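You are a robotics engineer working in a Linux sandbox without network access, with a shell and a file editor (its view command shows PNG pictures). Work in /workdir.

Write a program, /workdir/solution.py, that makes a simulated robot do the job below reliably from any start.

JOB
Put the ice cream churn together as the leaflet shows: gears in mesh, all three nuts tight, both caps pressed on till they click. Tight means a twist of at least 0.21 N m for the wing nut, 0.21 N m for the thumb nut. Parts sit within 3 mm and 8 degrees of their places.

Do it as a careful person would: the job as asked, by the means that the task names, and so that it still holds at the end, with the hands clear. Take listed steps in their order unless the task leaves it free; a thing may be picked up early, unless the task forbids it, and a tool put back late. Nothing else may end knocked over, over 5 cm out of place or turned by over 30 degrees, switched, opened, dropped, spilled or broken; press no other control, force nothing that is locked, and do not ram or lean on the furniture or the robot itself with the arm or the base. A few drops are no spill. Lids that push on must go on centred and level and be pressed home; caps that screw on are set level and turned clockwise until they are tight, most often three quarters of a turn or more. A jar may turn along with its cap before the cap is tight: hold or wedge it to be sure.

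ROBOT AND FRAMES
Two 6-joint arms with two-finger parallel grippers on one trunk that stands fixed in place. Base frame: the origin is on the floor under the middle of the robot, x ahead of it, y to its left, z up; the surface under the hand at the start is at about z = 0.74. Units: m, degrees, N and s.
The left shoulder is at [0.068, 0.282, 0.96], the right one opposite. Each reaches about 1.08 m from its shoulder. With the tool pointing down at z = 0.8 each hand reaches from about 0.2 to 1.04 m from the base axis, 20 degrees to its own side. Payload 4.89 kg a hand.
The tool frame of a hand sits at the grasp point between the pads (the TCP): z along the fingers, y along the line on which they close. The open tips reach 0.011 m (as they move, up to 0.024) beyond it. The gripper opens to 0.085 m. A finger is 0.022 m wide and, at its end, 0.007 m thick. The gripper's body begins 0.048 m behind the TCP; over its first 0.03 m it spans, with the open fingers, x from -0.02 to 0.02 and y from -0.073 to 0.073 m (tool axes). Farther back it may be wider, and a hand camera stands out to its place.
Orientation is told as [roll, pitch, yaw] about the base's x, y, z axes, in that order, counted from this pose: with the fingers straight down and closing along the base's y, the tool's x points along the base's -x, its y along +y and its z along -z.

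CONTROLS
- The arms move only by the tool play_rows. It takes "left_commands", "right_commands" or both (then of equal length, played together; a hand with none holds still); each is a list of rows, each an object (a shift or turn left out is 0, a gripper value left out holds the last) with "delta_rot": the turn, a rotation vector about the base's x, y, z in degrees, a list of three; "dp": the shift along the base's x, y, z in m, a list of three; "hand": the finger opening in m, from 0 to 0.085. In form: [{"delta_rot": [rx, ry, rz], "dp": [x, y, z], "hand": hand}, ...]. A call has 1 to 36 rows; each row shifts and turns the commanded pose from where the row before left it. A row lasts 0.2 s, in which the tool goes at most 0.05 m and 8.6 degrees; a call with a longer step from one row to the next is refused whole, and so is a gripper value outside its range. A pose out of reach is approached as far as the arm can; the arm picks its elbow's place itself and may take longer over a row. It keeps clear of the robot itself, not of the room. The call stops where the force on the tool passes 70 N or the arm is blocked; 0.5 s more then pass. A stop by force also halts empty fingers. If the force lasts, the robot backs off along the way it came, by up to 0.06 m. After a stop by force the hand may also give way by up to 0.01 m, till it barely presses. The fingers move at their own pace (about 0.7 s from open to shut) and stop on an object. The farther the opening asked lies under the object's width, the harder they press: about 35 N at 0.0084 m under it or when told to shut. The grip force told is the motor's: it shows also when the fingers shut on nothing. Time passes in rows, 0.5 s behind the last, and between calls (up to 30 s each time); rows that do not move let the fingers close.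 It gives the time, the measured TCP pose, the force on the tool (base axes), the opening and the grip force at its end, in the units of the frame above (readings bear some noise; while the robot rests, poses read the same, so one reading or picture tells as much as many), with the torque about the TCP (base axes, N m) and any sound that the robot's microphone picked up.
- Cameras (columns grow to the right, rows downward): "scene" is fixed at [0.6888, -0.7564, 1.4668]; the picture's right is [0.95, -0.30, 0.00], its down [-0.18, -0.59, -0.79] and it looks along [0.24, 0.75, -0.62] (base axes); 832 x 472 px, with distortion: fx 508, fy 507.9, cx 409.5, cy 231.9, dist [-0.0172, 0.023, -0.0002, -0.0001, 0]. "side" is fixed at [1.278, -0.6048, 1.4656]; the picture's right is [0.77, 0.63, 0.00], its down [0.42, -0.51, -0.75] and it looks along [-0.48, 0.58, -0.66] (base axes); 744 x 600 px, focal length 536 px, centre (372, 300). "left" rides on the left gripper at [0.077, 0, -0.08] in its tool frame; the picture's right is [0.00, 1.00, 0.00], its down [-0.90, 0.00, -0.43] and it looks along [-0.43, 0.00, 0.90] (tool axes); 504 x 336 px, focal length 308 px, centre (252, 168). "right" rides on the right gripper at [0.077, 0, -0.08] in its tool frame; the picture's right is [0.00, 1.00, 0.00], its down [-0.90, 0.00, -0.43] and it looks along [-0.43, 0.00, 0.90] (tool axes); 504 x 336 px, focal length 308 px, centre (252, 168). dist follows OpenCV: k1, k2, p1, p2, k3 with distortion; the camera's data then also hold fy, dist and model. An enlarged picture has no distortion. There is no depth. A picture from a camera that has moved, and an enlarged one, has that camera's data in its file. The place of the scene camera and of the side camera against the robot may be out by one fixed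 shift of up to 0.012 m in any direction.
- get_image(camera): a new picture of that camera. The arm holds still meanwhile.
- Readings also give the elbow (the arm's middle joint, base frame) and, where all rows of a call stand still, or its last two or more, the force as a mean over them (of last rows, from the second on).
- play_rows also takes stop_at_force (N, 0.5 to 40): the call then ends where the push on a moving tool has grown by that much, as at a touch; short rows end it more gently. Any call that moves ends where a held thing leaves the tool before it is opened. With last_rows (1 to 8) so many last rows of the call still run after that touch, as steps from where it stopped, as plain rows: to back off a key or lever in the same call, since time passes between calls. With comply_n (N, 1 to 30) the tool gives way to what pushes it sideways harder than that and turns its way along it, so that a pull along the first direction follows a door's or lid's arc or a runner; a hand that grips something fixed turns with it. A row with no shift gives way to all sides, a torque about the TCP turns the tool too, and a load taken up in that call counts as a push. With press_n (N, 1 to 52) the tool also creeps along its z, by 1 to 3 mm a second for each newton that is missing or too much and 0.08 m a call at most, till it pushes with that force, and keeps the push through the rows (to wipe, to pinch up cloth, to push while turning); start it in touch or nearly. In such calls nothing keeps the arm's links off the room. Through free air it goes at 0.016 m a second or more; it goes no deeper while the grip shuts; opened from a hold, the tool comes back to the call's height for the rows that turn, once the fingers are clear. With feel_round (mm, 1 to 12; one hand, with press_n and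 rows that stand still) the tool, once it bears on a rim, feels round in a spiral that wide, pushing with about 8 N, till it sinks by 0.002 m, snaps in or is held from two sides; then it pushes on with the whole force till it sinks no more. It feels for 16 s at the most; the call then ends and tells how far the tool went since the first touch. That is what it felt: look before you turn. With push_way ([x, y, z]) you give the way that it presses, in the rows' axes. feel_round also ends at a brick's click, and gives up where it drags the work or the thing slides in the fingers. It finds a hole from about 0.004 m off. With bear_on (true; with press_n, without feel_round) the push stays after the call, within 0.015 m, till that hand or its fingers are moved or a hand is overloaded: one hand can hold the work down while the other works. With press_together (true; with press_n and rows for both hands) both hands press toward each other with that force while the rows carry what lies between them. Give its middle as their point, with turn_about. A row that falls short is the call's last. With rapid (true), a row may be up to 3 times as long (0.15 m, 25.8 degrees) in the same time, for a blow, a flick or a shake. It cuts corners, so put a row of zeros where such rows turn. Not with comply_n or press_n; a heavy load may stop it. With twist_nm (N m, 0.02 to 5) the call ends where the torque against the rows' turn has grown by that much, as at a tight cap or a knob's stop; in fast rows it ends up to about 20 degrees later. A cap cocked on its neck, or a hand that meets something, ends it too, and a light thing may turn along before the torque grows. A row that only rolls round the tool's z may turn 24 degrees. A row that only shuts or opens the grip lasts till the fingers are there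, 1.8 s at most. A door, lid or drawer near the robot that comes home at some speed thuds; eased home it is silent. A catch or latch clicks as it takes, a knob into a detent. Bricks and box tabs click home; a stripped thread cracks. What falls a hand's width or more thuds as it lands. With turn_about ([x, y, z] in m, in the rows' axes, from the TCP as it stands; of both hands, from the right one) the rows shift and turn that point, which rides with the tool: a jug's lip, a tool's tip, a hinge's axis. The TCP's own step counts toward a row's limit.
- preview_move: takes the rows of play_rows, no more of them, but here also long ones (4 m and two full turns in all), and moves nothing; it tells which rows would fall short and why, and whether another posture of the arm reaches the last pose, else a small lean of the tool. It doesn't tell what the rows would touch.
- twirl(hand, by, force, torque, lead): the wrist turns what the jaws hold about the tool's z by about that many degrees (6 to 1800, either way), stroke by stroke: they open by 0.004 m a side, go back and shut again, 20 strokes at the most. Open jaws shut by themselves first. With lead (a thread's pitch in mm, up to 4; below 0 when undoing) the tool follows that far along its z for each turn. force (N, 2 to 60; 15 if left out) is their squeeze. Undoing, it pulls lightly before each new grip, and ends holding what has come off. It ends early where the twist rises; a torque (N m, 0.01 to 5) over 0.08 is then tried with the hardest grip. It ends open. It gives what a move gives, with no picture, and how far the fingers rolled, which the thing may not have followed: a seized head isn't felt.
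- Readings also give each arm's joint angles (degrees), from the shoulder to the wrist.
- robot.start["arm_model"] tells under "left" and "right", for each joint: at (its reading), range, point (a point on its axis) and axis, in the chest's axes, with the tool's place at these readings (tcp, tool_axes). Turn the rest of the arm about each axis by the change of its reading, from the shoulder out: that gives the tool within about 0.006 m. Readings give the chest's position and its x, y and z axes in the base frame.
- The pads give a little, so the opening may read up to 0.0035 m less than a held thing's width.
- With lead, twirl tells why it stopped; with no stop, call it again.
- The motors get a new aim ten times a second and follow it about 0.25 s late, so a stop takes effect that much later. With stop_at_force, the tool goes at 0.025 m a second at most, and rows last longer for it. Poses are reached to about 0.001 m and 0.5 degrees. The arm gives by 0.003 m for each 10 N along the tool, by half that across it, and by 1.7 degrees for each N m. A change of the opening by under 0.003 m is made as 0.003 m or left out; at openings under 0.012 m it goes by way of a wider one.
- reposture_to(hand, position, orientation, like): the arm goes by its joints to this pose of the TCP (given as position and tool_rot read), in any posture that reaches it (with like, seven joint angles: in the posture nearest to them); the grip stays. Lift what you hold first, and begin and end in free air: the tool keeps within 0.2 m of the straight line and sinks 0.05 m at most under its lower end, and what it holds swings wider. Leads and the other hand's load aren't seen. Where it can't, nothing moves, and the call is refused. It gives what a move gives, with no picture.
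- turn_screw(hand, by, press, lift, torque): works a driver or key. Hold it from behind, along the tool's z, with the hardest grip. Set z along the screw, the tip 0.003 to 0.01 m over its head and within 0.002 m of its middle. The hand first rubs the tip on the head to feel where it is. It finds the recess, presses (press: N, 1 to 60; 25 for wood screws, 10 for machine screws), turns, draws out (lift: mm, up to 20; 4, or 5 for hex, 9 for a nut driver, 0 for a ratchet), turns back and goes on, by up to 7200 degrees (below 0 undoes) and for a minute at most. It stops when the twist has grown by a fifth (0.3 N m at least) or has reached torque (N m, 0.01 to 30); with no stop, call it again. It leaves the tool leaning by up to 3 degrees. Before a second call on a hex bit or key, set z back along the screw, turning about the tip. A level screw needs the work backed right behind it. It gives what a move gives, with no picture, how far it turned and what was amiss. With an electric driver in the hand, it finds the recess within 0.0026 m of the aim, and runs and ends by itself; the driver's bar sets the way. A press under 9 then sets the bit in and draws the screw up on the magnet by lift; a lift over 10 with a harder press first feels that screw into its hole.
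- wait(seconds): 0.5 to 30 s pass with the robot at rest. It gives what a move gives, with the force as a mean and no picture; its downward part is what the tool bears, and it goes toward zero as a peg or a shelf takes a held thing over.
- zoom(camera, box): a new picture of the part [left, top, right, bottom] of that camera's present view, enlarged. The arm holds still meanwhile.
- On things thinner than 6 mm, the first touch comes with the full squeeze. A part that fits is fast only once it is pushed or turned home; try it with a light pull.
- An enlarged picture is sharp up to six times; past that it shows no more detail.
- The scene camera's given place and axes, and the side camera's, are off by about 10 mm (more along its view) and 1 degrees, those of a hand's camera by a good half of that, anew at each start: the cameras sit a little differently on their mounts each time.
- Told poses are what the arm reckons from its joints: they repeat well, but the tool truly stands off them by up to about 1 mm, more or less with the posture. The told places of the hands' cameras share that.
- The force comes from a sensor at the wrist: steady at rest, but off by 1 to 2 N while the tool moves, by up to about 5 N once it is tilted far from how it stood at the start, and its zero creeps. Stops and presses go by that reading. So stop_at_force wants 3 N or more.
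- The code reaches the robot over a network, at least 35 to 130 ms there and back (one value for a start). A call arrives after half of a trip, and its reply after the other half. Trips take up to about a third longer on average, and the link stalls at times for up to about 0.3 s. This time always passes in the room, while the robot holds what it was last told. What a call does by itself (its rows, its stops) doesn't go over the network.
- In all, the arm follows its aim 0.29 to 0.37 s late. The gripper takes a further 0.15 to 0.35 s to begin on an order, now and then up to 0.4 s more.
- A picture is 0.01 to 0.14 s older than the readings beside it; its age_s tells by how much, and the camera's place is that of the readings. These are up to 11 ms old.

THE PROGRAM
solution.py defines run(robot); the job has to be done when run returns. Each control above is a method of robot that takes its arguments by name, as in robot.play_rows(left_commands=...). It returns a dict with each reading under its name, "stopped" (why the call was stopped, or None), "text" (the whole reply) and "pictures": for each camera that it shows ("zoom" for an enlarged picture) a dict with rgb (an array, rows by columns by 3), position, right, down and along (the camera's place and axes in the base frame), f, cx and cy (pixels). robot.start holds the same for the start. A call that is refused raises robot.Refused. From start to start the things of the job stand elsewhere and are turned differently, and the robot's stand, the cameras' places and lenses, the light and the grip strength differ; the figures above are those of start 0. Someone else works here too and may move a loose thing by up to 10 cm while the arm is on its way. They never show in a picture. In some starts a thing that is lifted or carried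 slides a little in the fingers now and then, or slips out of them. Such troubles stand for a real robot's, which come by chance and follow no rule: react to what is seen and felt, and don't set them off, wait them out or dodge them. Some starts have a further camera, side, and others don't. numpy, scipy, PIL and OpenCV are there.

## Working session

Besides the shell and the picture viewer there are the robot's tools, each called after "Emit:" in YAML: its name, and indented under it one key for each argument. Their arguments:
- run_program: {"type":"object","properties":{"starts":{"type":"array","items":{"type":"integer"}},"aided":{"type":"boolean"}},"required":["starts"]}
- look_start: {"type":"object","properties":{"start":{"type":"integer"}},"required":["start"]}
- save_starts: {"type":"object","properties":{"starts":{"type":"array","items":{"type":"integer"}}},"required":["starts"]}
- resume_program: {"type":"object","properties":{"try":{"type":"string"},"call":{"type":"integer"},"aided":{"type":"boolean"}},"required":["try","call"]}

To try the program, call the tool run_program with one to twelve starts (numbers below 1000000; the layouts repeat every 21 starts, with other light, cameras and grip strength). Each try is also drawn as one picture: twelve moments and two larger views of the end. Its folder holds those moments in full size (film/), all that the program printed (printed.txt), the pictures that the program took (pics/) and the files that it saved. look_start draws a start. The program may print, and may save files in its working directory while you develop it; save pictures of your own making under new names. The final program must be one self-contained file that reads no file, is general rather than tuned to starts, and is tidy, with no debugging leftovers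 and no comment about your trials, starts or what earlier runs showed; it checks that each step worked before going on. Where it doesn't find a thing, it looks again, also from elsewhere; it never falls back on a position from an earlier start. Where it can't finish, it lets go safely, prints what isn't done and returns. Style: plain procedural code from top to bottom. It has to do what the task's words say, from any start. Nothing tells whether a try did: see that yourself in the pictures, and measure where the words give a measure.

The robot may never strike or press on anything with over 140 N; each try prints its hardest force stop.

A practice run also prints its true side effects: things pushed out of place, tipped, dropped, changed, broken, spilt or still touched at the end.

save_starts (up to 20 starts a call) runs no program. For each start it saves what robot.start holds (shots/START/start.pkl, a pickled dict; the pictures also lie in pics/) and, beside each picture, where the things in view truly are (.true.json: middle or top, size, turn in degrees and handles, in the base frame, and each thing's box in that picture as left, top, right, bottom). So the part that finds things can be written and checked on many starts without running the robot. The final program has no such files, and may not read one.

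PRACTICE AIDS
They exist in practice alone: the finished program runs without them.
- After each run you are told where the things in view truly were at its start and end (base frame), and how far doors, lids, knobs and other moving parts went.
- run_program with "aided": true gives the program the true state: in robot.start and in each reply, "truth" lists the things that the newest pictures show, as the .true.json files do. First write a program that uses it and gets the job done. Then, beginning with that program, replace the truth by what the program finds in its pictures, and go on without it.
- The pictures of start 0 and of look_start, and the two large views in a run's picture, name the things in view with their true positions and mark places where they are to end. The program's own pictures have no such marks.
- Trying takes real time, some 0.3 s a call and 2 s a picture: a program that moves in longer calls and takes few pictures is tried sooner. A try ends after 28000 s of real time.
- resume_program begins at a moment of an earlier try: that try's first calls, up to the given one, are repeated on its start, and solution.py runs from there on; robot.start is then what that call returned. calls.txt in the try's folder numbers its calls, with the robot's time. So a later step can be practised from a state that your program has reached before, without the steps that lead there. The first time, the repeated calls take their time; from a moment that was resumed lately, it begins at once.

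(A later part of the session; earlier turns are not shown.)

Emit:
run_program:
  starts: [37,38,39,40,42,43,44,45,46]

```text
start 37: the program ran to its end; ended at 1626 s after 916 calls; force stops 0; side effects: none; picture: runs/046_start37/film.png
truly, at the start (base frame, m): churn tub middle [0.932, 0.018, 0.826], turned -100.0 degrees; cream can middle [0.959, 0.235, 0.799], turned -95.0 degrees; dasher middle [0.97, 0.412, 0.84], turned -80.0 degrees; scraper slat middle [0.906, 0.427, 0.793], turned -80.0 degrees; scraper slat middle [0.915, 0.377, 0.793], turned -80.0 degrees; can lid middle [0.723, 0.223, 0.752], turned -95.0 degrees; gear frame middle [0.707, 0.024, 0.761], turned -73.0 degrees; large gear middle [0.949, -0.192, 0.749], turned -72.0 degrees; small gear middle [0.966, -0.297, 0.768], turned -107.0 degrees; crank arm middle [0.86, -0.232, 0.768], turned -73.0 degrees; crank grip middle [0.803, -0.27, 0.758], turned -94.0 degrees; wing nut middle [0.824, 0.306, 0.75], turned -60.0 degrees; wing nut middle [0.76, 0.317, 0.75], turned -75.0 degrees; shaft cap middle [0.728, -0.203, 0.747], turned -97.0 degrees; thumb nut middle [0.776, -0.157, 0.748], turned -96.0 degrees; grip cap middle [0.779, -0.319, 0.747], turned -108.0 degrees
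truly, at the end (base frame, m): churn tub middle [0.725, 0.003, 0.826], turned -94.0 degrees; cream can middle [0.725, 0.004, 0.811], turned -145.0 degrees; dasher middle [0.726, 0.004, 0.842], turned -94.0 degrees; scraper slat middle [0.728, 0.036, 0.815], turned 84.0 degrees; scraper slat middle [0.723, -0.028, 0.815], turned -94.0 degrees; can lid middle [0.726, 0.004, 0.876], turned -115.0 degrees; gear frame middle [0.725, 0.004, 0.911], turned -94.0 degrees; large gear middle [0.726, 0.005, 0.909], turned -94.0 degrees; small gear middle [0.721, -0.047, 0.929], turned -86.0 degrees; crank arm middle [0.69, -0.051, 0.964], turned -174.0 degrees; crank grip middle [0.655, -0.054, 0.963], turned -73.0 degrees; wing nut middle [0.732, 0.112, 0.909], turned -34.0 degrees; wing nut middle [0.717, -0.107, 0.909], turned 136.0 degrees; shaft cap middle [0.726, 0.004, 0.925], turned -102.0 degrees; thumb nut middle [0.72, -0.047, 0.954], turned 174.0 degrees; grip cap middle [0.654, -0.054, 0.988], turned -72.0 degrees
The wing nut 1 is tight at 0.33 N m.
The wing nut 2 is tight at 0.33 N m.
The shaft cap has clicked home.
The thumb nut is tight at 0.26 N m.
The grip cap has clicked home.
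The churn is put together.

start 38: the program ran to its end; ended at 2035 s after 1167 calls; force stops 1, the hardest at 104 N; side effects: none; picture: runs/046_start38/film.png
truly, at the start (base frame, m): churn tub middle [0.92, 0.003, 0.826], turned -86.0 degrees; cream can middle [0.947, 0.215, 0.799], turned -66.0 degrees; dasher middle [0.94, 0.401, 0.84], turned -99.0 degrees; scraper slat middle [0.884, 0.435, 0.793], turned -99.0 degrees; scraper slat middle [0.876, 0.385, 0.793], turned -99.0 degrees; can lid middle [0.719, 0.208, 0.752], turned -72.0 degrees; gear frame middle [0.691, -0.006, 0.761], turned -102.0 degrees; large gear middle [0.992, -0.192, 0.749], turned -93.0 degrees; small gear middle [0.963, -0.309, 0.768], turned -101.0 degrees; crank arm middle [0.873, -0.227, 0.768], turned -97.0 degrees; crank grip middle [0.906, -0.334, 0.758], turned -113.0 degrees; wing nut middle [0.745, 0.305, 0.75], turned -59.0 degrees; wing nut middle [0.794, 0.427, 0.75], turned -120.0 degrees; shaft cap middle [0.792, -0.219, 0.747], turned -86.0 degrees; thumb nut middle [0.781, -0.171, 0.748], turned -81.0 degrees; grip cap middle [0.701, -0.233, 0.747], turned -67.0 degrees
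truly, at the end (base frame, m): churn tub middle [0.72, 0.009, 0.826], turned -90.0 degrees; cream can middle [0.72, 0.009, 0.811], turned -97.0 degrees; dasher middle [0.72, 0.009, 0.842], turned -91.0 degrees; scraper slat middle [0.721, 0.041, 0.815], turned 89.0 degrees; scraper slat middle [0.719, -0.023, 0.815], turned 89.0 degrees; can lid middle [0.72, 0.008, 0.876], turned -42.0 degrees; gear frame middle [0.72, 0.01, 0.911], turned -91.0 degrees; large gear middle [0.72, 0.009, 0.909], turned -91.0 degrees; small gear middle [0.719, -0.041, 0.929], turned -81.0 degrees; crank arm middle [0.688, -0.048, 0.964], turned -168.0 degrees; crank grip middle [0.653, -0.055, 0.963], turned -87.0 degrees; wing nut middle [0.719, -0.101, 0.909], turned -35.0 degrees; wing nut middle [0.72, 0.119, 0.909], turned 151.0 degrees; shaft cap middle [0.72, 0.009, 0.925], turned -57.0 degrees; thumb nut middle [0.718, -0.041, 0.954], turned -90.0 degrees; grip cap middle [0.653, -0.055, 0.988], turned -55.0 degrees
Trouble: the right hand was stopped on its way: stopped in row 1 (right hand): the held thing left the tool; the comman
Trouble: the frame is not where it was
Trouble: the right hand was stopped on its way: stopped in row 1 (right hand): the force on the tool passed its limit a
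The wing nut 1 is tight at 0.31 N m.
The wing nut 2 is tight at 0.30 N m.
The shaft cap has clicked home.
The thumb nut is tight at 0.35 N m.
The grip cap has clicked home.
The churn is put together.

start 39: the program ran to its end; ended at 1545 s after 890 calls; force stops 0; side effects: none; picture: runs/046_start39/film.png
truly, at the start (base frame, m): churn tub middle [0.926, 0.033, 0.826], turned -85.0 degrees; cream can middle [0.955, 0.248, 0.799], turned -98.0 degrees; dasher middle [0.944, 0.413, 0.84], turned -104.0 degrees; scraper slat middle [0.891, 0.452, 0.793], turned -104.0 degrees; scraper slat middle [0.879, 0.403, 0.793], turned -104.0 degrees; can lid middle [0.757, 0.247, 0.752], turned -87.0 degrees; gear frame middle [0.72, -0.064, 0.761], turned -98.0 degrees; large gear middle [0.953, -0.168, 0.749], turned -99.0 degrees; small gear middle [0.941, -0.281, 0.768], turned -79.0 degrees; crank arm middle [0.862, -0.245, 0.768], turned -85.0 degrees; crank grip middle [0.841, -0.378, 0.758], turned -56.0 degrees; wing nut middle [0.707, 0.349, 0.75], turned -67.0 degrees; wing nut middle [0.783, 0.446, 0.75], turned -112.0 degrees; shaft cap middle [0.747, -0.269, 0.747], turned -76.0 degrees; thumb nut middle [0.861, -0.152, 0.748], turned -84.0 degrees; grip cap middle [0.842, -0.328, 0.747], turned -71.0 degrees
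truly, at the end (base frame, m): churn tub middle [0.719, 0.009, 0.826], turned -90.0 degrees; cream can middle [0.719, 0.009, 0.811], turned -143.0 degrees; dasher middle [0.719, 0.009, 0.842], turned -90.0 degrees; scraper slat middle [0.719, 0.041, 0.815], turned 90.0 degrees; scraper slat middle [0.718, -0.023, 0.815], turned 90.0 degrees; can lid middle [0.719, 0.009, 0.876], turned -101.0 degrees; gear frame middle [0.719, 0.01, 0.911], turned -91.0 degrees; large gear middle [0.719, 0.009, 0.909], turned -89.0 degrees; small gear middle [0.718, -0.041, 0.929], turned -83.0 degrees; crank arm middle [0.687, -0.047, 0.964], turned -169.0 degrees; crank grip middle [0.652, -0.054, 0.963], turned -31.0 degrees; wing nut middle [0.72, 0.119, 0.909], turned -34.0 degrees; wing nut middle [0.718, -0.101, 0.909], turned 129.0 degrees; shaft cap middle [0.719, 0.009, 0.925], turned -77.0 degrees; thumb nut middle [0.717, -0.041, 0.954], turned -92.0 degrees; grip cap middle [0.652, -0.053, 0.988], turned -60.0 degrees
The wing nut 1 is tight at 0.33 N m.
The wing nut 2 is tight at 0.34 N m.
The shaft cap has clicked home.
The thumb nut is tight at 0.29 N m.
The grip cap was pressed with 50 N, but no click was heard.
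The churn is put together.

start 40: the program ran to its end; ended at 1596 s after 890 calls; force stops 0; side effects: none; picture: runs/046_start40/film.png
truly, at the start (base frame, m): churn tub middle [0.903, 0.021, 0.826], turned -96.0 degrees; cream can middle [0.977, 0.242, 0.799], turned -92.0 degrees; dasher middle [0.963, 0.4, 0.84], turned -68.0 degrees; scraper slat middle [0.898, 0.401, 0.793], turned -68.0 degrees; scraper slat middle [0.917, 0.354, 0.793], turned -68.0 degrees; can lid middle [0.705, 0.174, 0.752], turned -113.0 degrees; gear frame middle [0.716, -0.055, 0.761], turned -87.0 degrees; large gear middle [0.906, -0.188, 0.749], turned -89.0 degrees; small gear middle [0.898, -0.263, 0.768], turned -97.0 degrees; crank arm middle [0.836, -0.206, 0.768], turned -91.0 degrees; crank grip middle [0.773, -0.34, 0.758], turned -110.0 degrees; wing nut middle [0.748, 0.322, 0.75], turned -58.0 degrees; wing nut middle [0.708, 0.307, 0.75], turned -85.0 degrees; shaft cap middle [0.767, -0.269, 0.747], turned -73.0 degrees; thumb nut middle [0.776, -0.211, 0.748], turned -99.0 degrees; grip cap middle [0.905, -0.355, 0.747], turned -74.0 degrees
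truly, at the end (base frame, m): churn tub middle [0.721, 0.009, 0.826], turned -91.0 degrees; cream can middle [0.721, 0.01, 0.811], turned -168.0 degrees; dasher middle [0.721, 0.01, 0.842], turned -91.0 degrees; scraper slat middle [0.721, 0.042, 0.815], turned -91.0 degrees; scraper slat middle [0.72, -0.022, 0.815], turned -91.0 degrees; can lid middle [0.722, 0.01, 0.876], turned -115.0 degrees; gear frame middle [0.72, 0.009, 0.911], turned -91.0 degrees; large gear middle [0.721, 0.01, 0.909], turned -91.0 degrees; small gear middle [0.719, -0.041, 0.929], turned -84.0 degrees; crank arm middle [0.688, -0.047, 0.964], turned -170.0 degrees; crank grip middle [0.654, -0.053, 0.963], turned -85.0 degrees; wing nut middle [0.719, -0.101, 0.909], turned -48.0 degrees; wing nut middle [0.723, 0.119, 0.909], turned -32.0 degrees; shaft cap middle [0.721, 0.01, 0.925], turned -75.0 degrees; thumb nut middle [0.719, -0.041, 0.954], turned -97.0 degrees; grip cap middle [0.653, -0.053, 0.988], turned -48.0 degrees
The wing nut 1 is tight at 0.31 N m.
The wing nut 2 is tight at 0.31 N m.
The shaft cap has clicked home.
The thumb nut is tight at 0.34 N m.
The grip cap has clicked home.
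The churn is put together.

start 42: the program ran to its end; ended at 1785 s after 978 calls; force stops 0; side effects: none; picture: runs/046_start42/film.png
truly, at the start (base frame, m): churn tub middle [0.899, 0.031, 0.826], turned -92.0 degrees; cream can middle [0.916, 0.267, 0.799], turned -94.0 degrees; dasher middle [0.944, 0.412, 0.84], turned -102.0 degrees; scraper slat middle [0.891, 0.449, 0.793], turned -102.0 degrees; scraper slat middle [0.881, 0.4, 0.793], turned -102.0 degrees; can lid middle [0.751, 0.243, 0.752], turned -78.0 degrees; gear frame middle [0.72, 0.021, 0.761], turned -92.0 degrees; large gear middle [0.938, -0.15, 0.749], turned -91.0 degrees; small gear middle [0.973, -0.256, 0.768], turned -89.0 degrees; crank arm middle [0.857, -0.249, 0.768], turned -84.0 degrees; crank grip middle [0.92, -0.323, 0.758], turned -104.0 degrees; wing nut middle [0.781, 0.344, 0.75], turned -104.0 degrees; wing nut middle [0.791, 0.452, 0.75], turned -74.0 degrees; shaft cap middle [0.909, -0.272, 0.747], turned -94.0 degrees; thumb nut middle [0.726, -0.157, 0.748], turned -100.0 degrees; grip cap middle [0.799, -0.312, 0.747], turned -125.0 degrees
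truly, at the end (base frame, m): churn tub middle [0.721, 0.013, 0.826], turned -89.0 degrees; cream can middle [0.721, 0.013, 0.811], turned -124.0 degrees; dasher middle [0.721, 0.014, 0.842], turned -89.0 degrees; scraper slat middle [0.721, 0.046, 0.815], turned 90.0 degrees; scraper slat middle [0.722, -0.018, 0.815], turned 91.0 degrees; can lid middle [0.721, 0.013, 0.876], turned -107.0 degrees; gear frame middle [0.721, 0.014, 0.911], turned -89.0 degrees; large gear middle [0.722, 0.014, 0.909], turned -89.0 degrees; small gear middle [0.721, -0.037, 0.929], turned -82.0 degrees; crank arm middle [0.691, -0.043, 0.964], turned -168.0 degrees; crank grip middle [0.656, -0.05, 0.963], turned -79.0 degrees; wing nut middle [0.722, -0.097, 0.909], turned -17.0 degrees; wing nut middle [0.72, 0.123, 0.909], turned -32.0 degrees; shaft cap middle [0.721, 0.014, 0.925], turned -93.0 degrees; thumb nut middle [0.721, -0.037, 0.954], turned -65.0 degrees; grip cap middle [0.655, -0.05, 0.988], turned -113.0 degrees
Trouble: the frame is not where it was
Trouble: the tub met something on its way
The wing nut 1 is tight at 0.34 N m.
The wing nut 2 is tight at 0.35 N m.
The shaft cap has clicked home.
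The thumb nut is tight at 0.31 N m.
The grip cap has clicked home.
The churn is put together.

start 43: the program ran to its end; ended at 1725 s after 943 calls; force stops 0; side effects: none; picture: runs/046_start43/film.png
truly, at the start (base frame, m): churn tub middle [0.906, 0.04, 0.826], turned -91.0 degrees; cream can middle [0.926, 0.258, 0.799], turned -82.0 degrees; dasher middle [0.953, 0.405, 0.84], turned -88.0 degrees; scraper slat middle [0.893, 0.428, 0.793], turned -88.0 degrees; scraper slat middle [0.894, 0.378, 0.793], turned -88.0 degrees; can lid middle [0.733, 0.234, 0.752], turned -91.0 degrees; gear frame middle [0.7, 0.003, 0.761], turned -107.0 degrees; large gear middle [0.957, -0.162, 0.749], turned -94.0 degrees; small gear middle [0.945, -0.282, 0.768], turned -71.0 degrees; crank arm middle [0.875, -0.222, 0.768], turned -103.0 degrees; crank grip middle [0.897, -0.38, 0.758], turned -64.0 degrees; wing nut middle [0.83, 0.323, 0.75], turned -96.0 degrees; wing nut middle [0.835, 0.375, 0.75], turned -98.0 degrees; shaft cap middle [0.705, -0.194, 0.747], turned -129.0 degrees; thumb nut middle [0.843, -0.134, 0.748], turned -87.0 degrees; grip cap middle [0.704, -0.275, 0.747], turned -123.0 degrees
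truly, at the end (base frame, m): churn tub middle [0.719, 0.009, 0.826], turned -90.0 degrees; cream can middle [0.72, 0.008, 0.811], turned -160.0 degrees; dasher middle [0.721, 0.007, 0.842], turned -89.0 degrees; scraper slat middle [0.72, 0.039, 0.815], turned 91.0 degrees; scraper slat middle [0.722, -0.025, 0.815], turned 91.0 degrees; can lid middle [0.721, 0.008, 0.876], turned -121.0 degrees; gear frame middle [0.72, 0.008, 0.911], turned -90.0 degrees; large gear middle [0.72, 0.008, 0.909], turned -90.0 degrees; small gear middle [0.719, -0.043, 0.929], turned -82.0 degrees; crank arm middle [0.689, -0.048, 0.964], turned -169.0 degrees; crank grip middle [0.654, -0.055, 0.963], turned -40.0 degrees; wing nut middle [0.719, 0.119, 0.909], turned 151.0 degrees; wing nut middle [0.719, -0.101, 0.909], turned -13.0 degrees; shaft cap middle [0.721, 0.007, 0.925], turned -157.0 degrees; thumb nut middle [0.719, -0.043, 0.954], turned 129.0 degrees; grip cap middle [0.653, -0.055, 0.988], turned -97.0 degrees
Trouble: the can is not where it was
The wing nut 1 is tight at 0.30 N m.
The wing nut 2 is tight at 0.33 N m.
The shaft cap has clicked home.
The thumb nut is tight at 0.32 N m.
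The grip cap has clicked home.
The churn is put together.

start 44: the program ran to its end; ended at 1580 s after 877 calls; force stops 0; side effects: none; picture: runs/046_start44/film.png
truly, at the start (base frame, m): churn tub middle [0.874, 0.031, 0.826], turned -91.0 degrees; cream can middle [0.952, 0.239, 0.799], turned -72.0 degrees; dasher middle [0.966, 0.418, 0.84], turned -98.0 degrees; scraper slat middle [0.91, 0.451, 0.793], turned -98.0 degrees; scraper slat middle [0.903, 0.401, 0.793], turned -98.0 degrees; can lid middle [0.747, 0.234, 0.752], turned -77.0 degrees; gear frame middle [0.712, -0.028, 0.761], turned -81.0 degrees; large gear middle [0.952, -0.215, 0.749], turned -124.0 degrees; small gear middle [0.958, -0.318, 0.768], turned -73.0 degrees; crank arm middle [0.858, -0.238, 0.768], turned -64.0 degrees; crank grip middle [0.872, -0.333, 0.758], turned -87.0 degrees; wing nut middle [0.767, 0.375, 0.75], turned -105.0 degrees; wing nut middle [0.697, 0.411, 0.75], turned -70.0 degrees; shaft cap middle [0.786, -0.24, 0.747], turned -57.0 degrees; thumb nut middle [0.833, -0.136, 0.748], turned -75.0 degrees; grip cap middle [0.781, -0.314, 0.747], turned -70.0 degrees
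truly, at the end (base frame, m): churn tub middle [0.725, 0.016, 0.826], turned -86.0 degrees; cream can middle [0.726, 0.016, 0.811], turned -114.0 degrees; dasher middle [0.726, 0.017, 0.842], turned -85.0 degrees; scraper slat middle [0.723, 0.049, 0.815], turned 95.0 degrees; scraper slat middle [0.729, -0.015, 0.815], turned 95.0 degrees; can lid middle [0.726, 0.016, 0.876], turned -102.0 degrees; gear frame middle [0.725, 0.017, 0.911], turned -86.0 degrees; large gear middle [0.726, 0.017, 0.909], turned -85.0 degrees; small gear middle [0.728, -0.034, 0.929], turned -78.0 degrees; crank arm middle [0.698, -0.042, 0.964], turned -164.0 degrees; crank grip middle [0.664, -0.052, 0.963], turned -72.0 degrees; wing nut middle [0.733, -0.094, 0.909], turned 139.0 degrees; wing nut middle [0.717, 0.126, 0.909], turned -29.0 degrees; shaft cap middle [0.726, 0.017, 0.925], turned -52.0 degrees; thumb nut middle [0.728, -0.034, 0.954], turned -77.0 degrees; grip cap middle [0.663, -0.052, 0.988], turned -55.0 degrees
The wing nut 1 is tight at 0.33 N m.
The wing nut 2 is tight at 0.33 N m.
The shaft cap has clicked home.
The thumb nut is tight at 0.26 N m.
The grip cap has clicked home.
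The churn is put together.

start 45: the program ran to its end; ended at 1573 s after 922 calls; force stops 0; side effects: none; picture: runs/046_start45/film.png
truly, at the start (base frame, m): churn tub middle [0.871, 0.033, 0.826], turned -88.0 degrees; cream can middle [1.037, 0.151, 0.799], turned -96.0 degrees; dasher middle [1.004, 0.364, 0.84], turned -95.0 degrees; scraper slat middle [0.947, 0.394, 0.793], turned -95.0 degrees; scraper slat middle [0.942, 0.345, 0.793], turned -95.0 degrees; can lid middle [0.819, 0.255, 0.752], turned -91.0 degrees; gear frame middle [0.696, 0.001, 0.761], turned -79.0 degrees; large gear middle [0.95, -0.162, 0.749], turned -79.0 degrees; small gear middle [0.959, -0.256, 0.768], turned -74.0 degrees; crank arm middle [0.861, -0.234, 0.768], turned -73.0 degrees; crank grip middle [0.848, -0.385, 0.758], turned -125.0 degrees; wing nut middle [0.723, 0.326, 0.75], turned -117.0 degrees; wing nut middle [0.744, 0.391, 0.75], turned -85.0 degrees; shaft cap middle [0.67, -0.156, 0.747], turned -81.0 degrees; thumb nut middle [0.771, -0.162, 0.748], turned -108.0 degrees; grip cap middle [0.764, -0.259, 0.747], turned -121.0 degrees
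truly, at the end (base frame, m): churn tub middle [0.721, 0.013, 0.826], turned -90.0 degrees; cream can middle [0.721, 0.012, 0.811], turned -96.0 degrees; dasher middle [0.721, 0.012, 0.842], turned -90.0 degrees; scraper slat middle [0.721, 0.043, 0.815], turned 90.0 degrees; scraper slat middle [0.721, -0.021, 0.815], turned 90.0 degrees; can lid middle [0.721, 0.012, 0.876], turned -121.0 degrees; gear frame middle [0.721, 0.012, 0.911], turned -90.0 degrees; large gear middle [0.721, 0.012, 0.909], turned -89.0 degrees; small gear middle [0.721, -0.038, 0.929], turned -81.0 degrees; crank arm middle [0.69, -0.045, 0.964], turned -167.0 degrees; crank grip middle [0.656, -0.053, 0.963], turned -98.0 degrees; wing nut middle [0.721, -0.097, 0.909], turned 143.0 degrees; wing nut middle [0.72, 0.123, 0.909], turned 157.0 degrees; shaft cap middle [0.721, 0.012, 0.925], turned -79.0 degrees; thumb nut middle [0.72, -0.038, 0.954], turned -100.0 degrees; grip cap middle [0.655, -0.053, 0.988], turned -108.0 degrees
The wing nut 1 is tight at 0.34 N m.
The wing nut 2 is tight at 0.33 N m.
The shaft cap has clicked home.
The thumb nut is tight at 0.32 N m.
The grip cap has clicked home.
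The churn is put together.

start 46: the program ran to its end; ended at 1559 s after 901 calls; force stops 0; side effects: none; picture: runs/046_start46/film.png
truly, at the start (base frame, m): churn tub middle [0.925, 0.037, 0.826], turned -92.0 degrees; cream can middle [0.987, 0.249, 0.799], turned -72.0 degrees; dasher middle [0.945, 0.423, 0.84], turned -101.0 degrees; scraper slat middle [0.891, 0.46, 0.793], turned -101.0 degrees; scraper slat middle [0.881, 0.411, 0.793], turned -101.0 degrees; can lid middle [0.753, 0.248, 0.752], turned -93.0 degrees; gear frame middle [0.711, 0.018, 0.761], turned -77.0 degrees; large gear middle [0.924, -0.14, 0.749], turned -91.0 degrees; small gear middle [0.917, -0.275, 0.768], turned -109.0 degrees; crank arm middle [0.853, -0.185, 0.768], turned -84.0 degrees; crank grip middle [0.827, -0.263, 0.758], turned -119.0 degrees; wing nut middle [0.836, 0.246, 0.75], turned -60.0 degrees; wing nut middle [0.782, 0.365, 0.75], turned -117.0 degrees; shaft cap middle [0.742, -0.24, 0.747], turned -72.0 degrees; thumb nut middle [0.748, -0.195, 0.748], turned -86.0 degrees; grip cap middle [0.683, -0.188, 0.747], turned -63.0 degrees
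truly, at the end (base frame, m): churn tub middle [0.72, 0.009, 0.826], turned -90.0 degrees; cream can middle [0.72, 0.01, 0.811], turned -164.0 degrees; dasher middle [0.72, 0.01, 0.842], turned -89.0 degrees; scraper slat middle [0.719, 0.042, 0.815], turned 90.0 degrees; scraper slat middle [0.721, -0.022, 0.815], turned 91.0 degrees; can lid middle [0.721, 0.01, 0.876], turned -122.0 degrees; gear frame middle [0.721, 0.01, 0.911], turned -90.0 degrees; large gear middle [0.72, 0.01, 0.909], turned -89.0 degrees; small gear middle [0.72, -0.041, 0.929], turned -82.0 degrees; crank arm middle [0.689, -0.047, 0.964], turned -169.0 degrees; crank grip middle [0.655, -0.054, 0.963], turned -93.0 degrees; wing nut middle [0.719, -0.101, 0.909], turned -51.0 degrees; wing nut middle [0.721, 0.119, 0.909], turned 151.0 degrees; shaft cap middle [0.72, 0.01, 0.925], turned -116.0 degrees; thumb nut middle [0.719, -0.041, 0.954], turned -66.0 degrees; grip cap middle [0.654, -0.054, 0.988], turned -37.0 degrees
The wing nut 1 is tight at 0.32 N m.
The wing nut 2 is tight at 0.34 N m.
The shaft cap has clicked home.
The thumb nut is tight at 0.29 N m.
The grip cap has clicked home.
The churn is put together.
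```

```bash
cd /workdir; grep -v "^  spot" runs/046_start38/log.txt | awk '/CHECK found/{f=1} /CHECK can/{f=0} f' | cut -c1-230 | head -70
```

```text
CHECK found call 375 t 621.1 real 779
  #379 settle2 frame 0.82 [ 677.5 -114.5  740.3] yaw -103.0 lean [0. 0.] moved [-0.5  0.3  0.3] -0.2
  #381 settle1 frame 0.81 [ 677.6 -114.6  740.3] yaw -103.0 lean [0. 0.] moved [ 0.  -0.1  0. ] 0.0
  #386 slide frame 0.89 [-0.53  0.07 -0.58] [ 0.03 -0.92 -0.07] op 0.04
  #387 took frame right tilt 0 roll -62 op 0.04 N 34.7
  #389 play_ {'stop_at_force': 4} r 677.4 [0.685, -0.4268, 0.7642] [-0.2, 0.0, -89.4] F [0.3, -0.4, -1.7] T [0.05, 0.05, -0.01] op 0.04 34.7 the force
  #396 settle2 tub 0.87 [920.4   3.6 739.4] yaw -85.6 lean [0. 0.] moved [-0.3  0.4 -0.6] -0.2
  #398 settle1 tub 0.92 [920.5   3.5 739.4] yaw -85.6 lean [0. 0.] moved [ 0.1 -0.1  0. ] 0.0
  #411 settle2 tub 0.87 [720.1   9.4 739.2] yaw -90.2 lean [0. 0.] moved [ 0.  -0.6  1.4] 0.0
  #417 settle3 tub 0.88 [720.2   9.2 739. ] yaw -90.2 lean [0. 0.] moved [ 0.1 -0.2 -0.2] -0.0
  #421 settle2 can 0.92 [946.8 215.4 739.7] yaw 0.0 lean [0. 0.] moved [-0.5  0.6 -0.3] 0.0
  #423 settle1 can 0.91 [946.9 215.5 739.7] yaw 0.0 lean [0. 0.] moved [0.1 0.1 0. ] 0.0
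  #430 slide can 0.92 [ 0.04  0.21 -0.04] [ 0.08 -0.21  0.  ] op 0.0053
  #431 took can left tilt 0 roll -1 op 0.0053 N 33.1
  #433 slide can 0.93 [ 0.28  0.23 -0.06] [ 0.04 -0.08  0.01] op 0.0053
  #436 play_ {'stop_at_force': 4} l 766.1 [0.7437, 0.0487, 0.8732] [-0.1, -0.5, -30.7] F [0.1, -0.4, -1.5] T [0.07, 0.03, -0.02] op 0.0053 32.7 the force
  pecked can [0.6 0.3 0.2] yaw -0.3 lean [-0.1 -0.2] calls 3
  #444 settle3 can 0.97 [720.6   9.4 751.8] yaw -30.5 lean [-0.  0.] moved [0.4 0.1 0.2] -0.0
  fitted can [-0.1  0.4 12.7] yaw 59.7 lean [0. 0.]
```

```bash
cd /workdir && awk '/CHECK grip call/{f=1} f' runs/046_start39/log.txt | cut -c1-190; echo; grep -h "heard" runs/046_start39/log.txt
```

```text
CHECK grip call 827 t 1450.9 real 3289
  #833 settle3 crank 0.91 [717.5 -41.1 936. ] yaw -168.8 lean [0. 0.] moved [-0.9  0.3 -0.4] 0.9
  #837 settle2 grip cap 0.89 [ 841.8 -327.6  740.5] yaw 0.0 lean [0. 0.] moved [-0.3  0.1  0.4] 0.0
  #839 settle1 grip cap 0.91 [ 841.6 -327.5  740.5] yaw 0.0 lean [0. 0.] moved [-0.2  0.2  0. ] 0.0
  #846 slide grip cap 0.87 [-0.26 -0.05  0.33] [-0.02 -0.25  0.  ] op 0.0182
  #847 took grip cap right tilt 0 roll -3 op 0.0182 N 33.6
  #849 slide grip cap 0.87 [-0.25 -0.08  0.43] [0.   0.18 0.  ] op 0.0182
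  #853 play_ {'stop_at_force': 4} r 1491.9 [0.6528, -0.054, 1.0157] [0.0, 0.2, 11.2] F [-0.4, -1.1, 0.9] T [0.1, 0.04, 0.04] op 0.0182 33.6 the force
  #857 play_ {'stop_at_force': 4} r 1496.1 [0.6526, -0.0541, 1.0095] [0.3, 0.6, 11.2] F [-0.8, -0.7, 1.5] T [0.04, -0.02, 0.03] op 0.0182 33.8 the force
  pecked grip cap [-0.2 -0.1 -0.2] yaw 0.2 lean [-0.   0.5] calls 8
  #865 NEWS play_rows ['heard: snap']
  #865 play_ {'stop_at_force': 4} r 1504.3 [0.6529, -0.054, 1.0193] [0.0, 0.3, 10.7] F [-0.2, -1.2, 0.2] T [0.11, 0.0, 0.04] op 0.0 27.1 the force
  #866 play_ {'press_n': 50} r 1507.0 [0.6507, -0.0536, 1.017] [0.1, -0.3, 10.7] F [-14.3, -5.1, 49.6] T [-0.03, 0.26, 0.01] op 0.0 23.8 
  #873 play_ {'stop_at_force': 4} r 1515.2 [0.6522, -0.0543, 1.019] [-0.2, 0.1, 10.7] F [-0.1, -0.5, 2.6] T [0.05, 0.03, 0.04] op 0.0 27.1 the force
  #874 play_ {'press_n': 50} r 1517.9 [0.6506, -0.0541, 1.0172] [-0.1, -0.5, 10.7] F [-14.3, -4.9, 50.2] T [-0.05, 0.26, 0.02] op 0.0 23.7 
  #881 play_ {'stop_at_force': 4} r 1526.1 [0.6523, -0.0537, 1.0191] [-0.2, 0.2, 10.7] F [-0.2, -0.5, 2.0] T [0.03, 0.01, 0.04] op 0.0 24.2 the force
  #882 play_ {'press_n': 50} r 1528.8 [0.6506, -0.0534, 1.0172] [0.0, -0.4, 10.7] F [-13.7, -5.2, 49.7] T [0.01, 0.29, 0.02] op 0.0 23.9 
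The grip cap was pressed with 50 N, but no click was heard.
  #889 settle3 grip cap 0.85 [651.9 -53.  982. ] yaw 11.4 lean [ 0.4 -1.3] moved [-0.8  0.8  0. ] -0.0
  fitted grip cap [ 63.5 -64.8 242.1] yaw 101.9 lean [0. 0.]
CHECK grip cap call 889 t 1540.9 real 3447
The churn is put together.
peak MB 337 cpu s 210

  #657 NEWS play_rows ['heard: snap']
  #865 NEWS play_rows ['heard: snap']
The grip cap was pressed with 50 N, but no click was heard.
```

```bash
cd /workdir && awk '/CHECK found/{exit} {print}' runs/046_start38/log.txt | cut -c1-250 | head -60; grep -n "" runs/046_start38/calls.txt | sed -n 1,3p
```

```text
  spot tub 0 0.42 [915, 5, 95]
  spot frame 0 0.51 [685, -5, -102]
  mount left 8 [-6.9 -0.3 -3.1] yaw 0.1 lean [ 0.1 -0.2] 739.88
  #51 settle4 frame 0.80 [691.5  -6.5 740.3] yaw -102.5 lean [0. 0.] moved [-0.1 -0.7  0.4] -0.0
  mount left 12 [-7.1 -0.7 -3.1] yaw 0.2 lean [ 0.  -0.2] 739.84
  #57 play_ {'stop_at_force': 4} l 86.3 [0.7097, 0.0763, 0.7738] [-0.3, -0.3, -161.4] F [-0.1, 0.4, 1.6] T [-0.06, -0.02, 0.01] op 0.0 27.7 the force
  #62 play_ {'stop_at_force': 4} l 91.5 [0.7099, 0.0764, 0.7737] [0.1, 0.0, -161.4] F [-1.1, 0.4, 2.3] T [-0.05, -0.13, 0.01] op 0.0 24.7 the force
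  calib left [-7.1 -0.6 -3.3] yaw 0.2 lean [ 0.  -0.2] table 740.05 seen 739.84
  mount right 8 [3.2 0.9 7.6] yaw 0.1 lean [-0.5 -0.4] 738.81
  #87 settle4 frame 0.75 [691.3  -6.7 737.7] yaw -102.3 lean [0. 0.] moved [-0.4 -0.7 -1.1] 0.1
  mount right 12 [3.2 2.4 7.6] yaw 0.2 lean [-0.2 -0.4] 738.95
  #92 play_ {} r 149.2 [0.6727, -0.0891, 0.7757] [-0.3, -0.2, 155.8] F [0.3, -1.2, -0.5] T [0.05, 0.08, 0.0] op 0.0355 14.1 the held thing left the tool; the commanded pose is now the measured one
Trouble: the right hand was stopped on its way: stopped in row 1 (right hand): the held thing left the tool; the commanded pose is now the measured one
  spot tub 0 0.7 [921, 4, 95]
  spot frame 0 0.81 [677, -38, -103]
  mount left 8 [-6.5 -0.5 -3.4] yaw 0.2 lean [-0.  -0.3] 740.46
  #143 settle4 frame 0.80 [676.8 -37.8 740.7] yaw -103.2 lean [0. 0.] moved [-0.3 -0.4  0.2] -0.1
  mount left 12 [-6.9 -0.6 -3.1] yaw 0.3 lean [-0.  -0.2] 740.43
  #149 play_ {'stop_at_force': 4} l 237.9 [0.6961, 0.045, 0.7738] [-0.4, 0.2, -164.0] F [-0.6, 0.1, 0.9] T [-0.01, -0.11, 0.01] op 0.0 24.7 the force
  #155 play_ {'stop_at_force': 4} l 244.0 [0.6962, 0.045, 0.7736] [-0.1, -0.2, -164.0] F [0.1, 0.5, 1.2] T [-0.05, 0.0, 0.01] op 0.0 25.0 the force
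  calib left [-6.9 -0.8 -2.7] yaw 0.3 lean [-0.  -0.2] table 739.95 seen 740.43
  mount right 8 [3.2 1.4 6.5] yaw 0.0 lean [-0.4 -0.4] 739.7
  #180 settle4 frame 0.13 [679.2 -36.6 739.6] yaw -92.0 lean [0. 0.] moved [ 2.1  0.6 -0.1] 11.0
Trouble: the frame is not where it was
  spot tub 0 0.74 [920, 4, 94]
  spot frame 0 0.81 [686, -93, -103]
  mount left 8 [-6.2 -1.  -2.8] yaw 0.2 lean [-0.  -0.3] 739.48
  #237 settle4 frame 0.80 [686.  -92.9 739.7] yaw -103.2 lean [0. 0.] moved [-0.  -0.5  0.3] -0.0
  mount left 12 [-6.9 -1.4 -2.7] yaw 0.3 lean [-0.1 -0.3] 739.44
  #243 play_ {'stop_at_force': 4} l 401.2 [0.705, -0.0099, 0.7737] [0.0, 0.0, -167.2] F [-0.3, 0.3, 1.0] T [-0.06, -0.11, 0.0] op 0.0 25.2 the force
  #249 play_ {'stop_at_force': 4} l 407.3 [0.706, -0.0096, 0.7737] [0.0, 0.0, -167.2] F [0.3, -0.4, 1.5] T [0.04, -0.02, 0.0] op 0.0 24.8 the force
  calib left [-6.9 -1.1 -3.3] yaw 0.3 lean [-0.1 -0.3] table 740.05 seen 739.44
  mount right 8 [3.9 3.1 6.1] yaw 0.1 lean [-0.2 -0.5] 740.02
  #274 settle4 frame 0.75 [685.6 -93.2 740.3] yaw -102.9 lean [0. 0.] moved [-0.4 -0.8  0.3] 0.2
  mount right 12 [3.5 2.9 6.3] yaw 0.2 lean [-0.2 -0.6] 740.02
  #277 play_ {} r 463.6 [0.67, -0.1763, 0.8055] [-0.8, -0.5, 149.5] F [-1.6, -2.6, 8.0] T [0.02, 0.28, 0.02] op 0.0 0.1 the force on the tool passed its limit at 104 N (the readings are from after the stop); th
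Trouble: the right hand was stopped on its way: stopped in row 1 (right hand): the force on the tool passed its limit at 104 N (the readings are from after the stop); the commanded pose is now the measured one
  spot tub 0 0.75 [920, 3, 94]
  spot frame 0 0.85 [678, -115, -103]
  mount left 8 [-6.3 -1.5 -3.5] yaw 0.0 lean [-0.2 -0.3] 740.76
  #328 settle4 frame 0.78 [ 677.6 -114.6  740.4] yaw -102.8 lean [0. 0.] moved [-0.3 -0.5 -0.4] -0.0
  mount left 12 [-6.8 -1.  -3.4] yaw 0.1 lean [-0.1 -0.3] 740.77
  #334 play_ {'stop_at_force': 4} l 553.4 [0.6964, -0.0317, 0.7737] [0.0, -0.3, -168.6] F [-0.3, 0.4, 1.8] T [-0.03, -0.02, 0.02] op 0.0 25.1 the force
  #340 play_ {'stop_at_force': 4} l 559.5 [0.6976, -0.0312, 0.7736] [0.4, 0.0, -168.6] F [-0.2, -0.4, 1.3] T [0.05, -0.06, 0.01] op 0.0 27.9 the force
  calib left [-6.8 -1.3 -2.7] yaw 0.1 lean [-0.1 -0.3] table 739.95 seen 740.77
  mount right 8 [4.  2.2 5.3] yaw 0.2 lean [-0.4 -0.6] 740.54
  #365 settle4 frame 0.80 [ 677.4 -115.2  740.1] yaw -102.7 lean [0. 0.] moved [-0.6 -0.8 -0.4] 0.2
  mount right 12 [3.8 2.7 5.4] yaw 0.2 lean [-0.3 -0.6] 740.57
  #371 play_ {'stop_at_force': 4} r 616.8 [0.6588, -0.198, 0.7737] [0.1, 0.0, 147.0] F [0.1, -0.7, 1.4] T [0.11, 0.0, 0.0] op 0.0 25.4 the force
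  #375 play_ {'stop_at_force': 4} r 621.1 [0.6589, -0.1976, 0.7738] [0.1, 0.0, 147.5] F [1.1, -0.3, 1.0] T [0.04, 0.12, -0.01] op 0.0 25.1 the force
  calib right [3.8 2.5 5.9] yaw 0.2 lean [-0.3 -0.6] table 740.05 seen 740.57
  spot tub 2 0.76 [921, 3, 95]
  spot frame 2 0.85 [678, -115, -103]
  spot stand 0 0.84 [910, 406, -99]
  spot lid 0 0.91 [720, 208, 0]
  spot can 0 0.72 [947, 215, 0]
  spot crank 0 0.86 [877, -197, -97]
  spot small gear 0 0.67 [964, -310, 71]
  spot large gear 0 0.72 [991, -193, 89]
  spot shaft cap 0 0.86 [793, -219, 0]
1:1 2.4 s play_rows
2:2 4.5 s play_rows
3:3 4.5 s get_image
```

```bash
cd /workdir && grep -v "^  spot" runs/046_start42/log.txt | awk '/CHECK can/{exit} {print}' | cut -c1-200 | tail -32
```

```text
  #117 play_ {'stop_at_force': 4} l 193.5 [0.6732, 0.1619, 0.7735] [-0.3, 0.0, -155.9] F [0.1, 0.2, 1.1] T [-0.05, -0.01, -0.01] op 0.0 32.0 the force
  calib left [-1.1  6.9 -2.2] yaw -0.5 lean [-0.   0.2] table 739.85 seen 740.15
  mount right 8 [-3.3  3.5 -7.4] yaw -0.4 lean [-0.3  0. ] 739.4
  #142 settle4 frame 0.82 [671.1  76.5 739.3] yaw -91.7 lean [0. 0.] moved [-0.  -0.4 -0.1] 0.0
  mount right 12 [-2.6  3.5 -7.4] yaw -0.4 lean [-0.3 -0.1] 739.42
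  #148 play_ {'stop_at_force': 4} r 255.7 [0.6683, -0.0091, 0.7736] [-0.2, 0.0, 162.1] F [0.1, 0.2, 0.0] T [-0.01, 0.01, 0.02] op 0.0 32.4 the force
  #151 play_ {'stop_at_force': 4} r 259.1 [0.6686, -0.0087, 0.7736] [-0.2, 0.0, 162.1] F [0.3, 0.4, 0.8] T [-0.05, 0.05, 0.02] op 0.0 32.3 the force
  calib right [-2.6  3.7 -7.9] yaw -0.4 lean [-0.3 -0.1] table 739.95 seen 739.42
CHECK found call 151 t 259.1 real 630
  #155 settle2 frame 0.94 [671.   76.9 740.1] yaw -91.8 lean [0. 0.] moved [ 0.1 -0.2  0.2] -0.1
  #157 settle1 frame 0.91 [671.4  76.7 740.1] yaw -91.8 lean [0. 0.] moved [ 0.4 -0.2  0. ] 0.0
  #162 slide frame 0.87 [-0.47  0.01 -0.11] [ 0.06 -0.63 -0.01] op 0.04
  #163 took frame right tilt 0 roll -59 op 0.04 N 39.7
  #165 play_ {'stop_at_force': 4} r 317.3 [0.6851, -0.3504, 0.7644] [0.0, 0.0, -89.3] F [0.0, 0.2, -2.8] T [-0.05, 0.0, 0.02] op 0.04 39.8 the force
  #172 settle2 tub 0.88 [898.2  30.3 739.8] yaw -91.9 lean [0. 0.] moved [-0.2  0.1 -0.1] 0.0
  #175 settle1 tub 0.86 [898.5  30.4 739.8] yaw -91.9 lean [0. 0.] moved [0.3 0.1 0. ] 0.0
  #182 play_ {'stop_at_force': 15} l 354.0 [0.7253, -0.0389, 0.8684] [5.0, 0.4, -50.6] F [-1.5, -0.8, -0.3] T [-0.17, 0.11, 0.07] op 0.0112 39.7 the force
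Trouble: the tub met something on its way
  #213 settle2 tub 0.87 [794.7  17.  739.6] yaw -90.4 lean [0. 0.] moved [ 0.2  0.  -0.3] 0.1
  #215 settle1 tub 0.89 [794.4  16.7 739.6] yaw -90.4 lean [0. 0.] moved [-0.3 -0.4  0. ] 0.0
  #225 settle2 tub 0.86 [721.8  12.4 739.2] yaw -89.3 lean [0. 0.] moved [0.5 0.7 1.2] 0.2
  #232 settle3 tub 0.88 [721.5  12.8 739.5] yaw -89.3 lean [0. 0.] moved [-0.3  0.4  0.2] 0.0
  #236 settle2 can 0.92 [915.9 266.5 740.1] yaw 0.0 lean [0. 0.] moved [0.2 0.2 0.2] 0.0
  #238 settle1 can 0.92 [916.1 266.3 740.1] yaw 0.0 lean [0. 0.] moved [ 0.2 -0.2  0. ] 0.0
  #243 slide can 0.89 [ 0.09 -0.06  0.13] [ 0.03  0.09 -0.  ] op 0.0047
  #244 took can left tilt 0 roll -4 op 0.0047 N 37.5
  #246 slide can 0.92 [ 0.   -0.28  0.53] [ 0.18  0.06 -0.  ] op 0.0047
  SLID can [ 0.1 -0.5 -0.5] yaw -0.0 lean [-0.1 -0. ]
  #250 play_ {'stop_at_force': 4} l 483.4 [0.6989, -0.0266, 0.874] [0.2, -0.2, -29.3] F [1.4, 0.2, -2.5] T [-0.11, 0.07, -0.03] op 0.0047 37.7 the force
  pecked can [-0.6 -0.1 -0.3] yaw -0.0 lean [ 0.1 -0. ] calls 4
  #258 settle3 can 0.96 [720.7  13.  752.1] yaw -29.3 lean [-0.1  0.1] moved [-0.8  0.2  0.2] -0.0
  fitted can [-0.2 -0.8 12.7] yaw 60.0 lean [0. 0.]
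```

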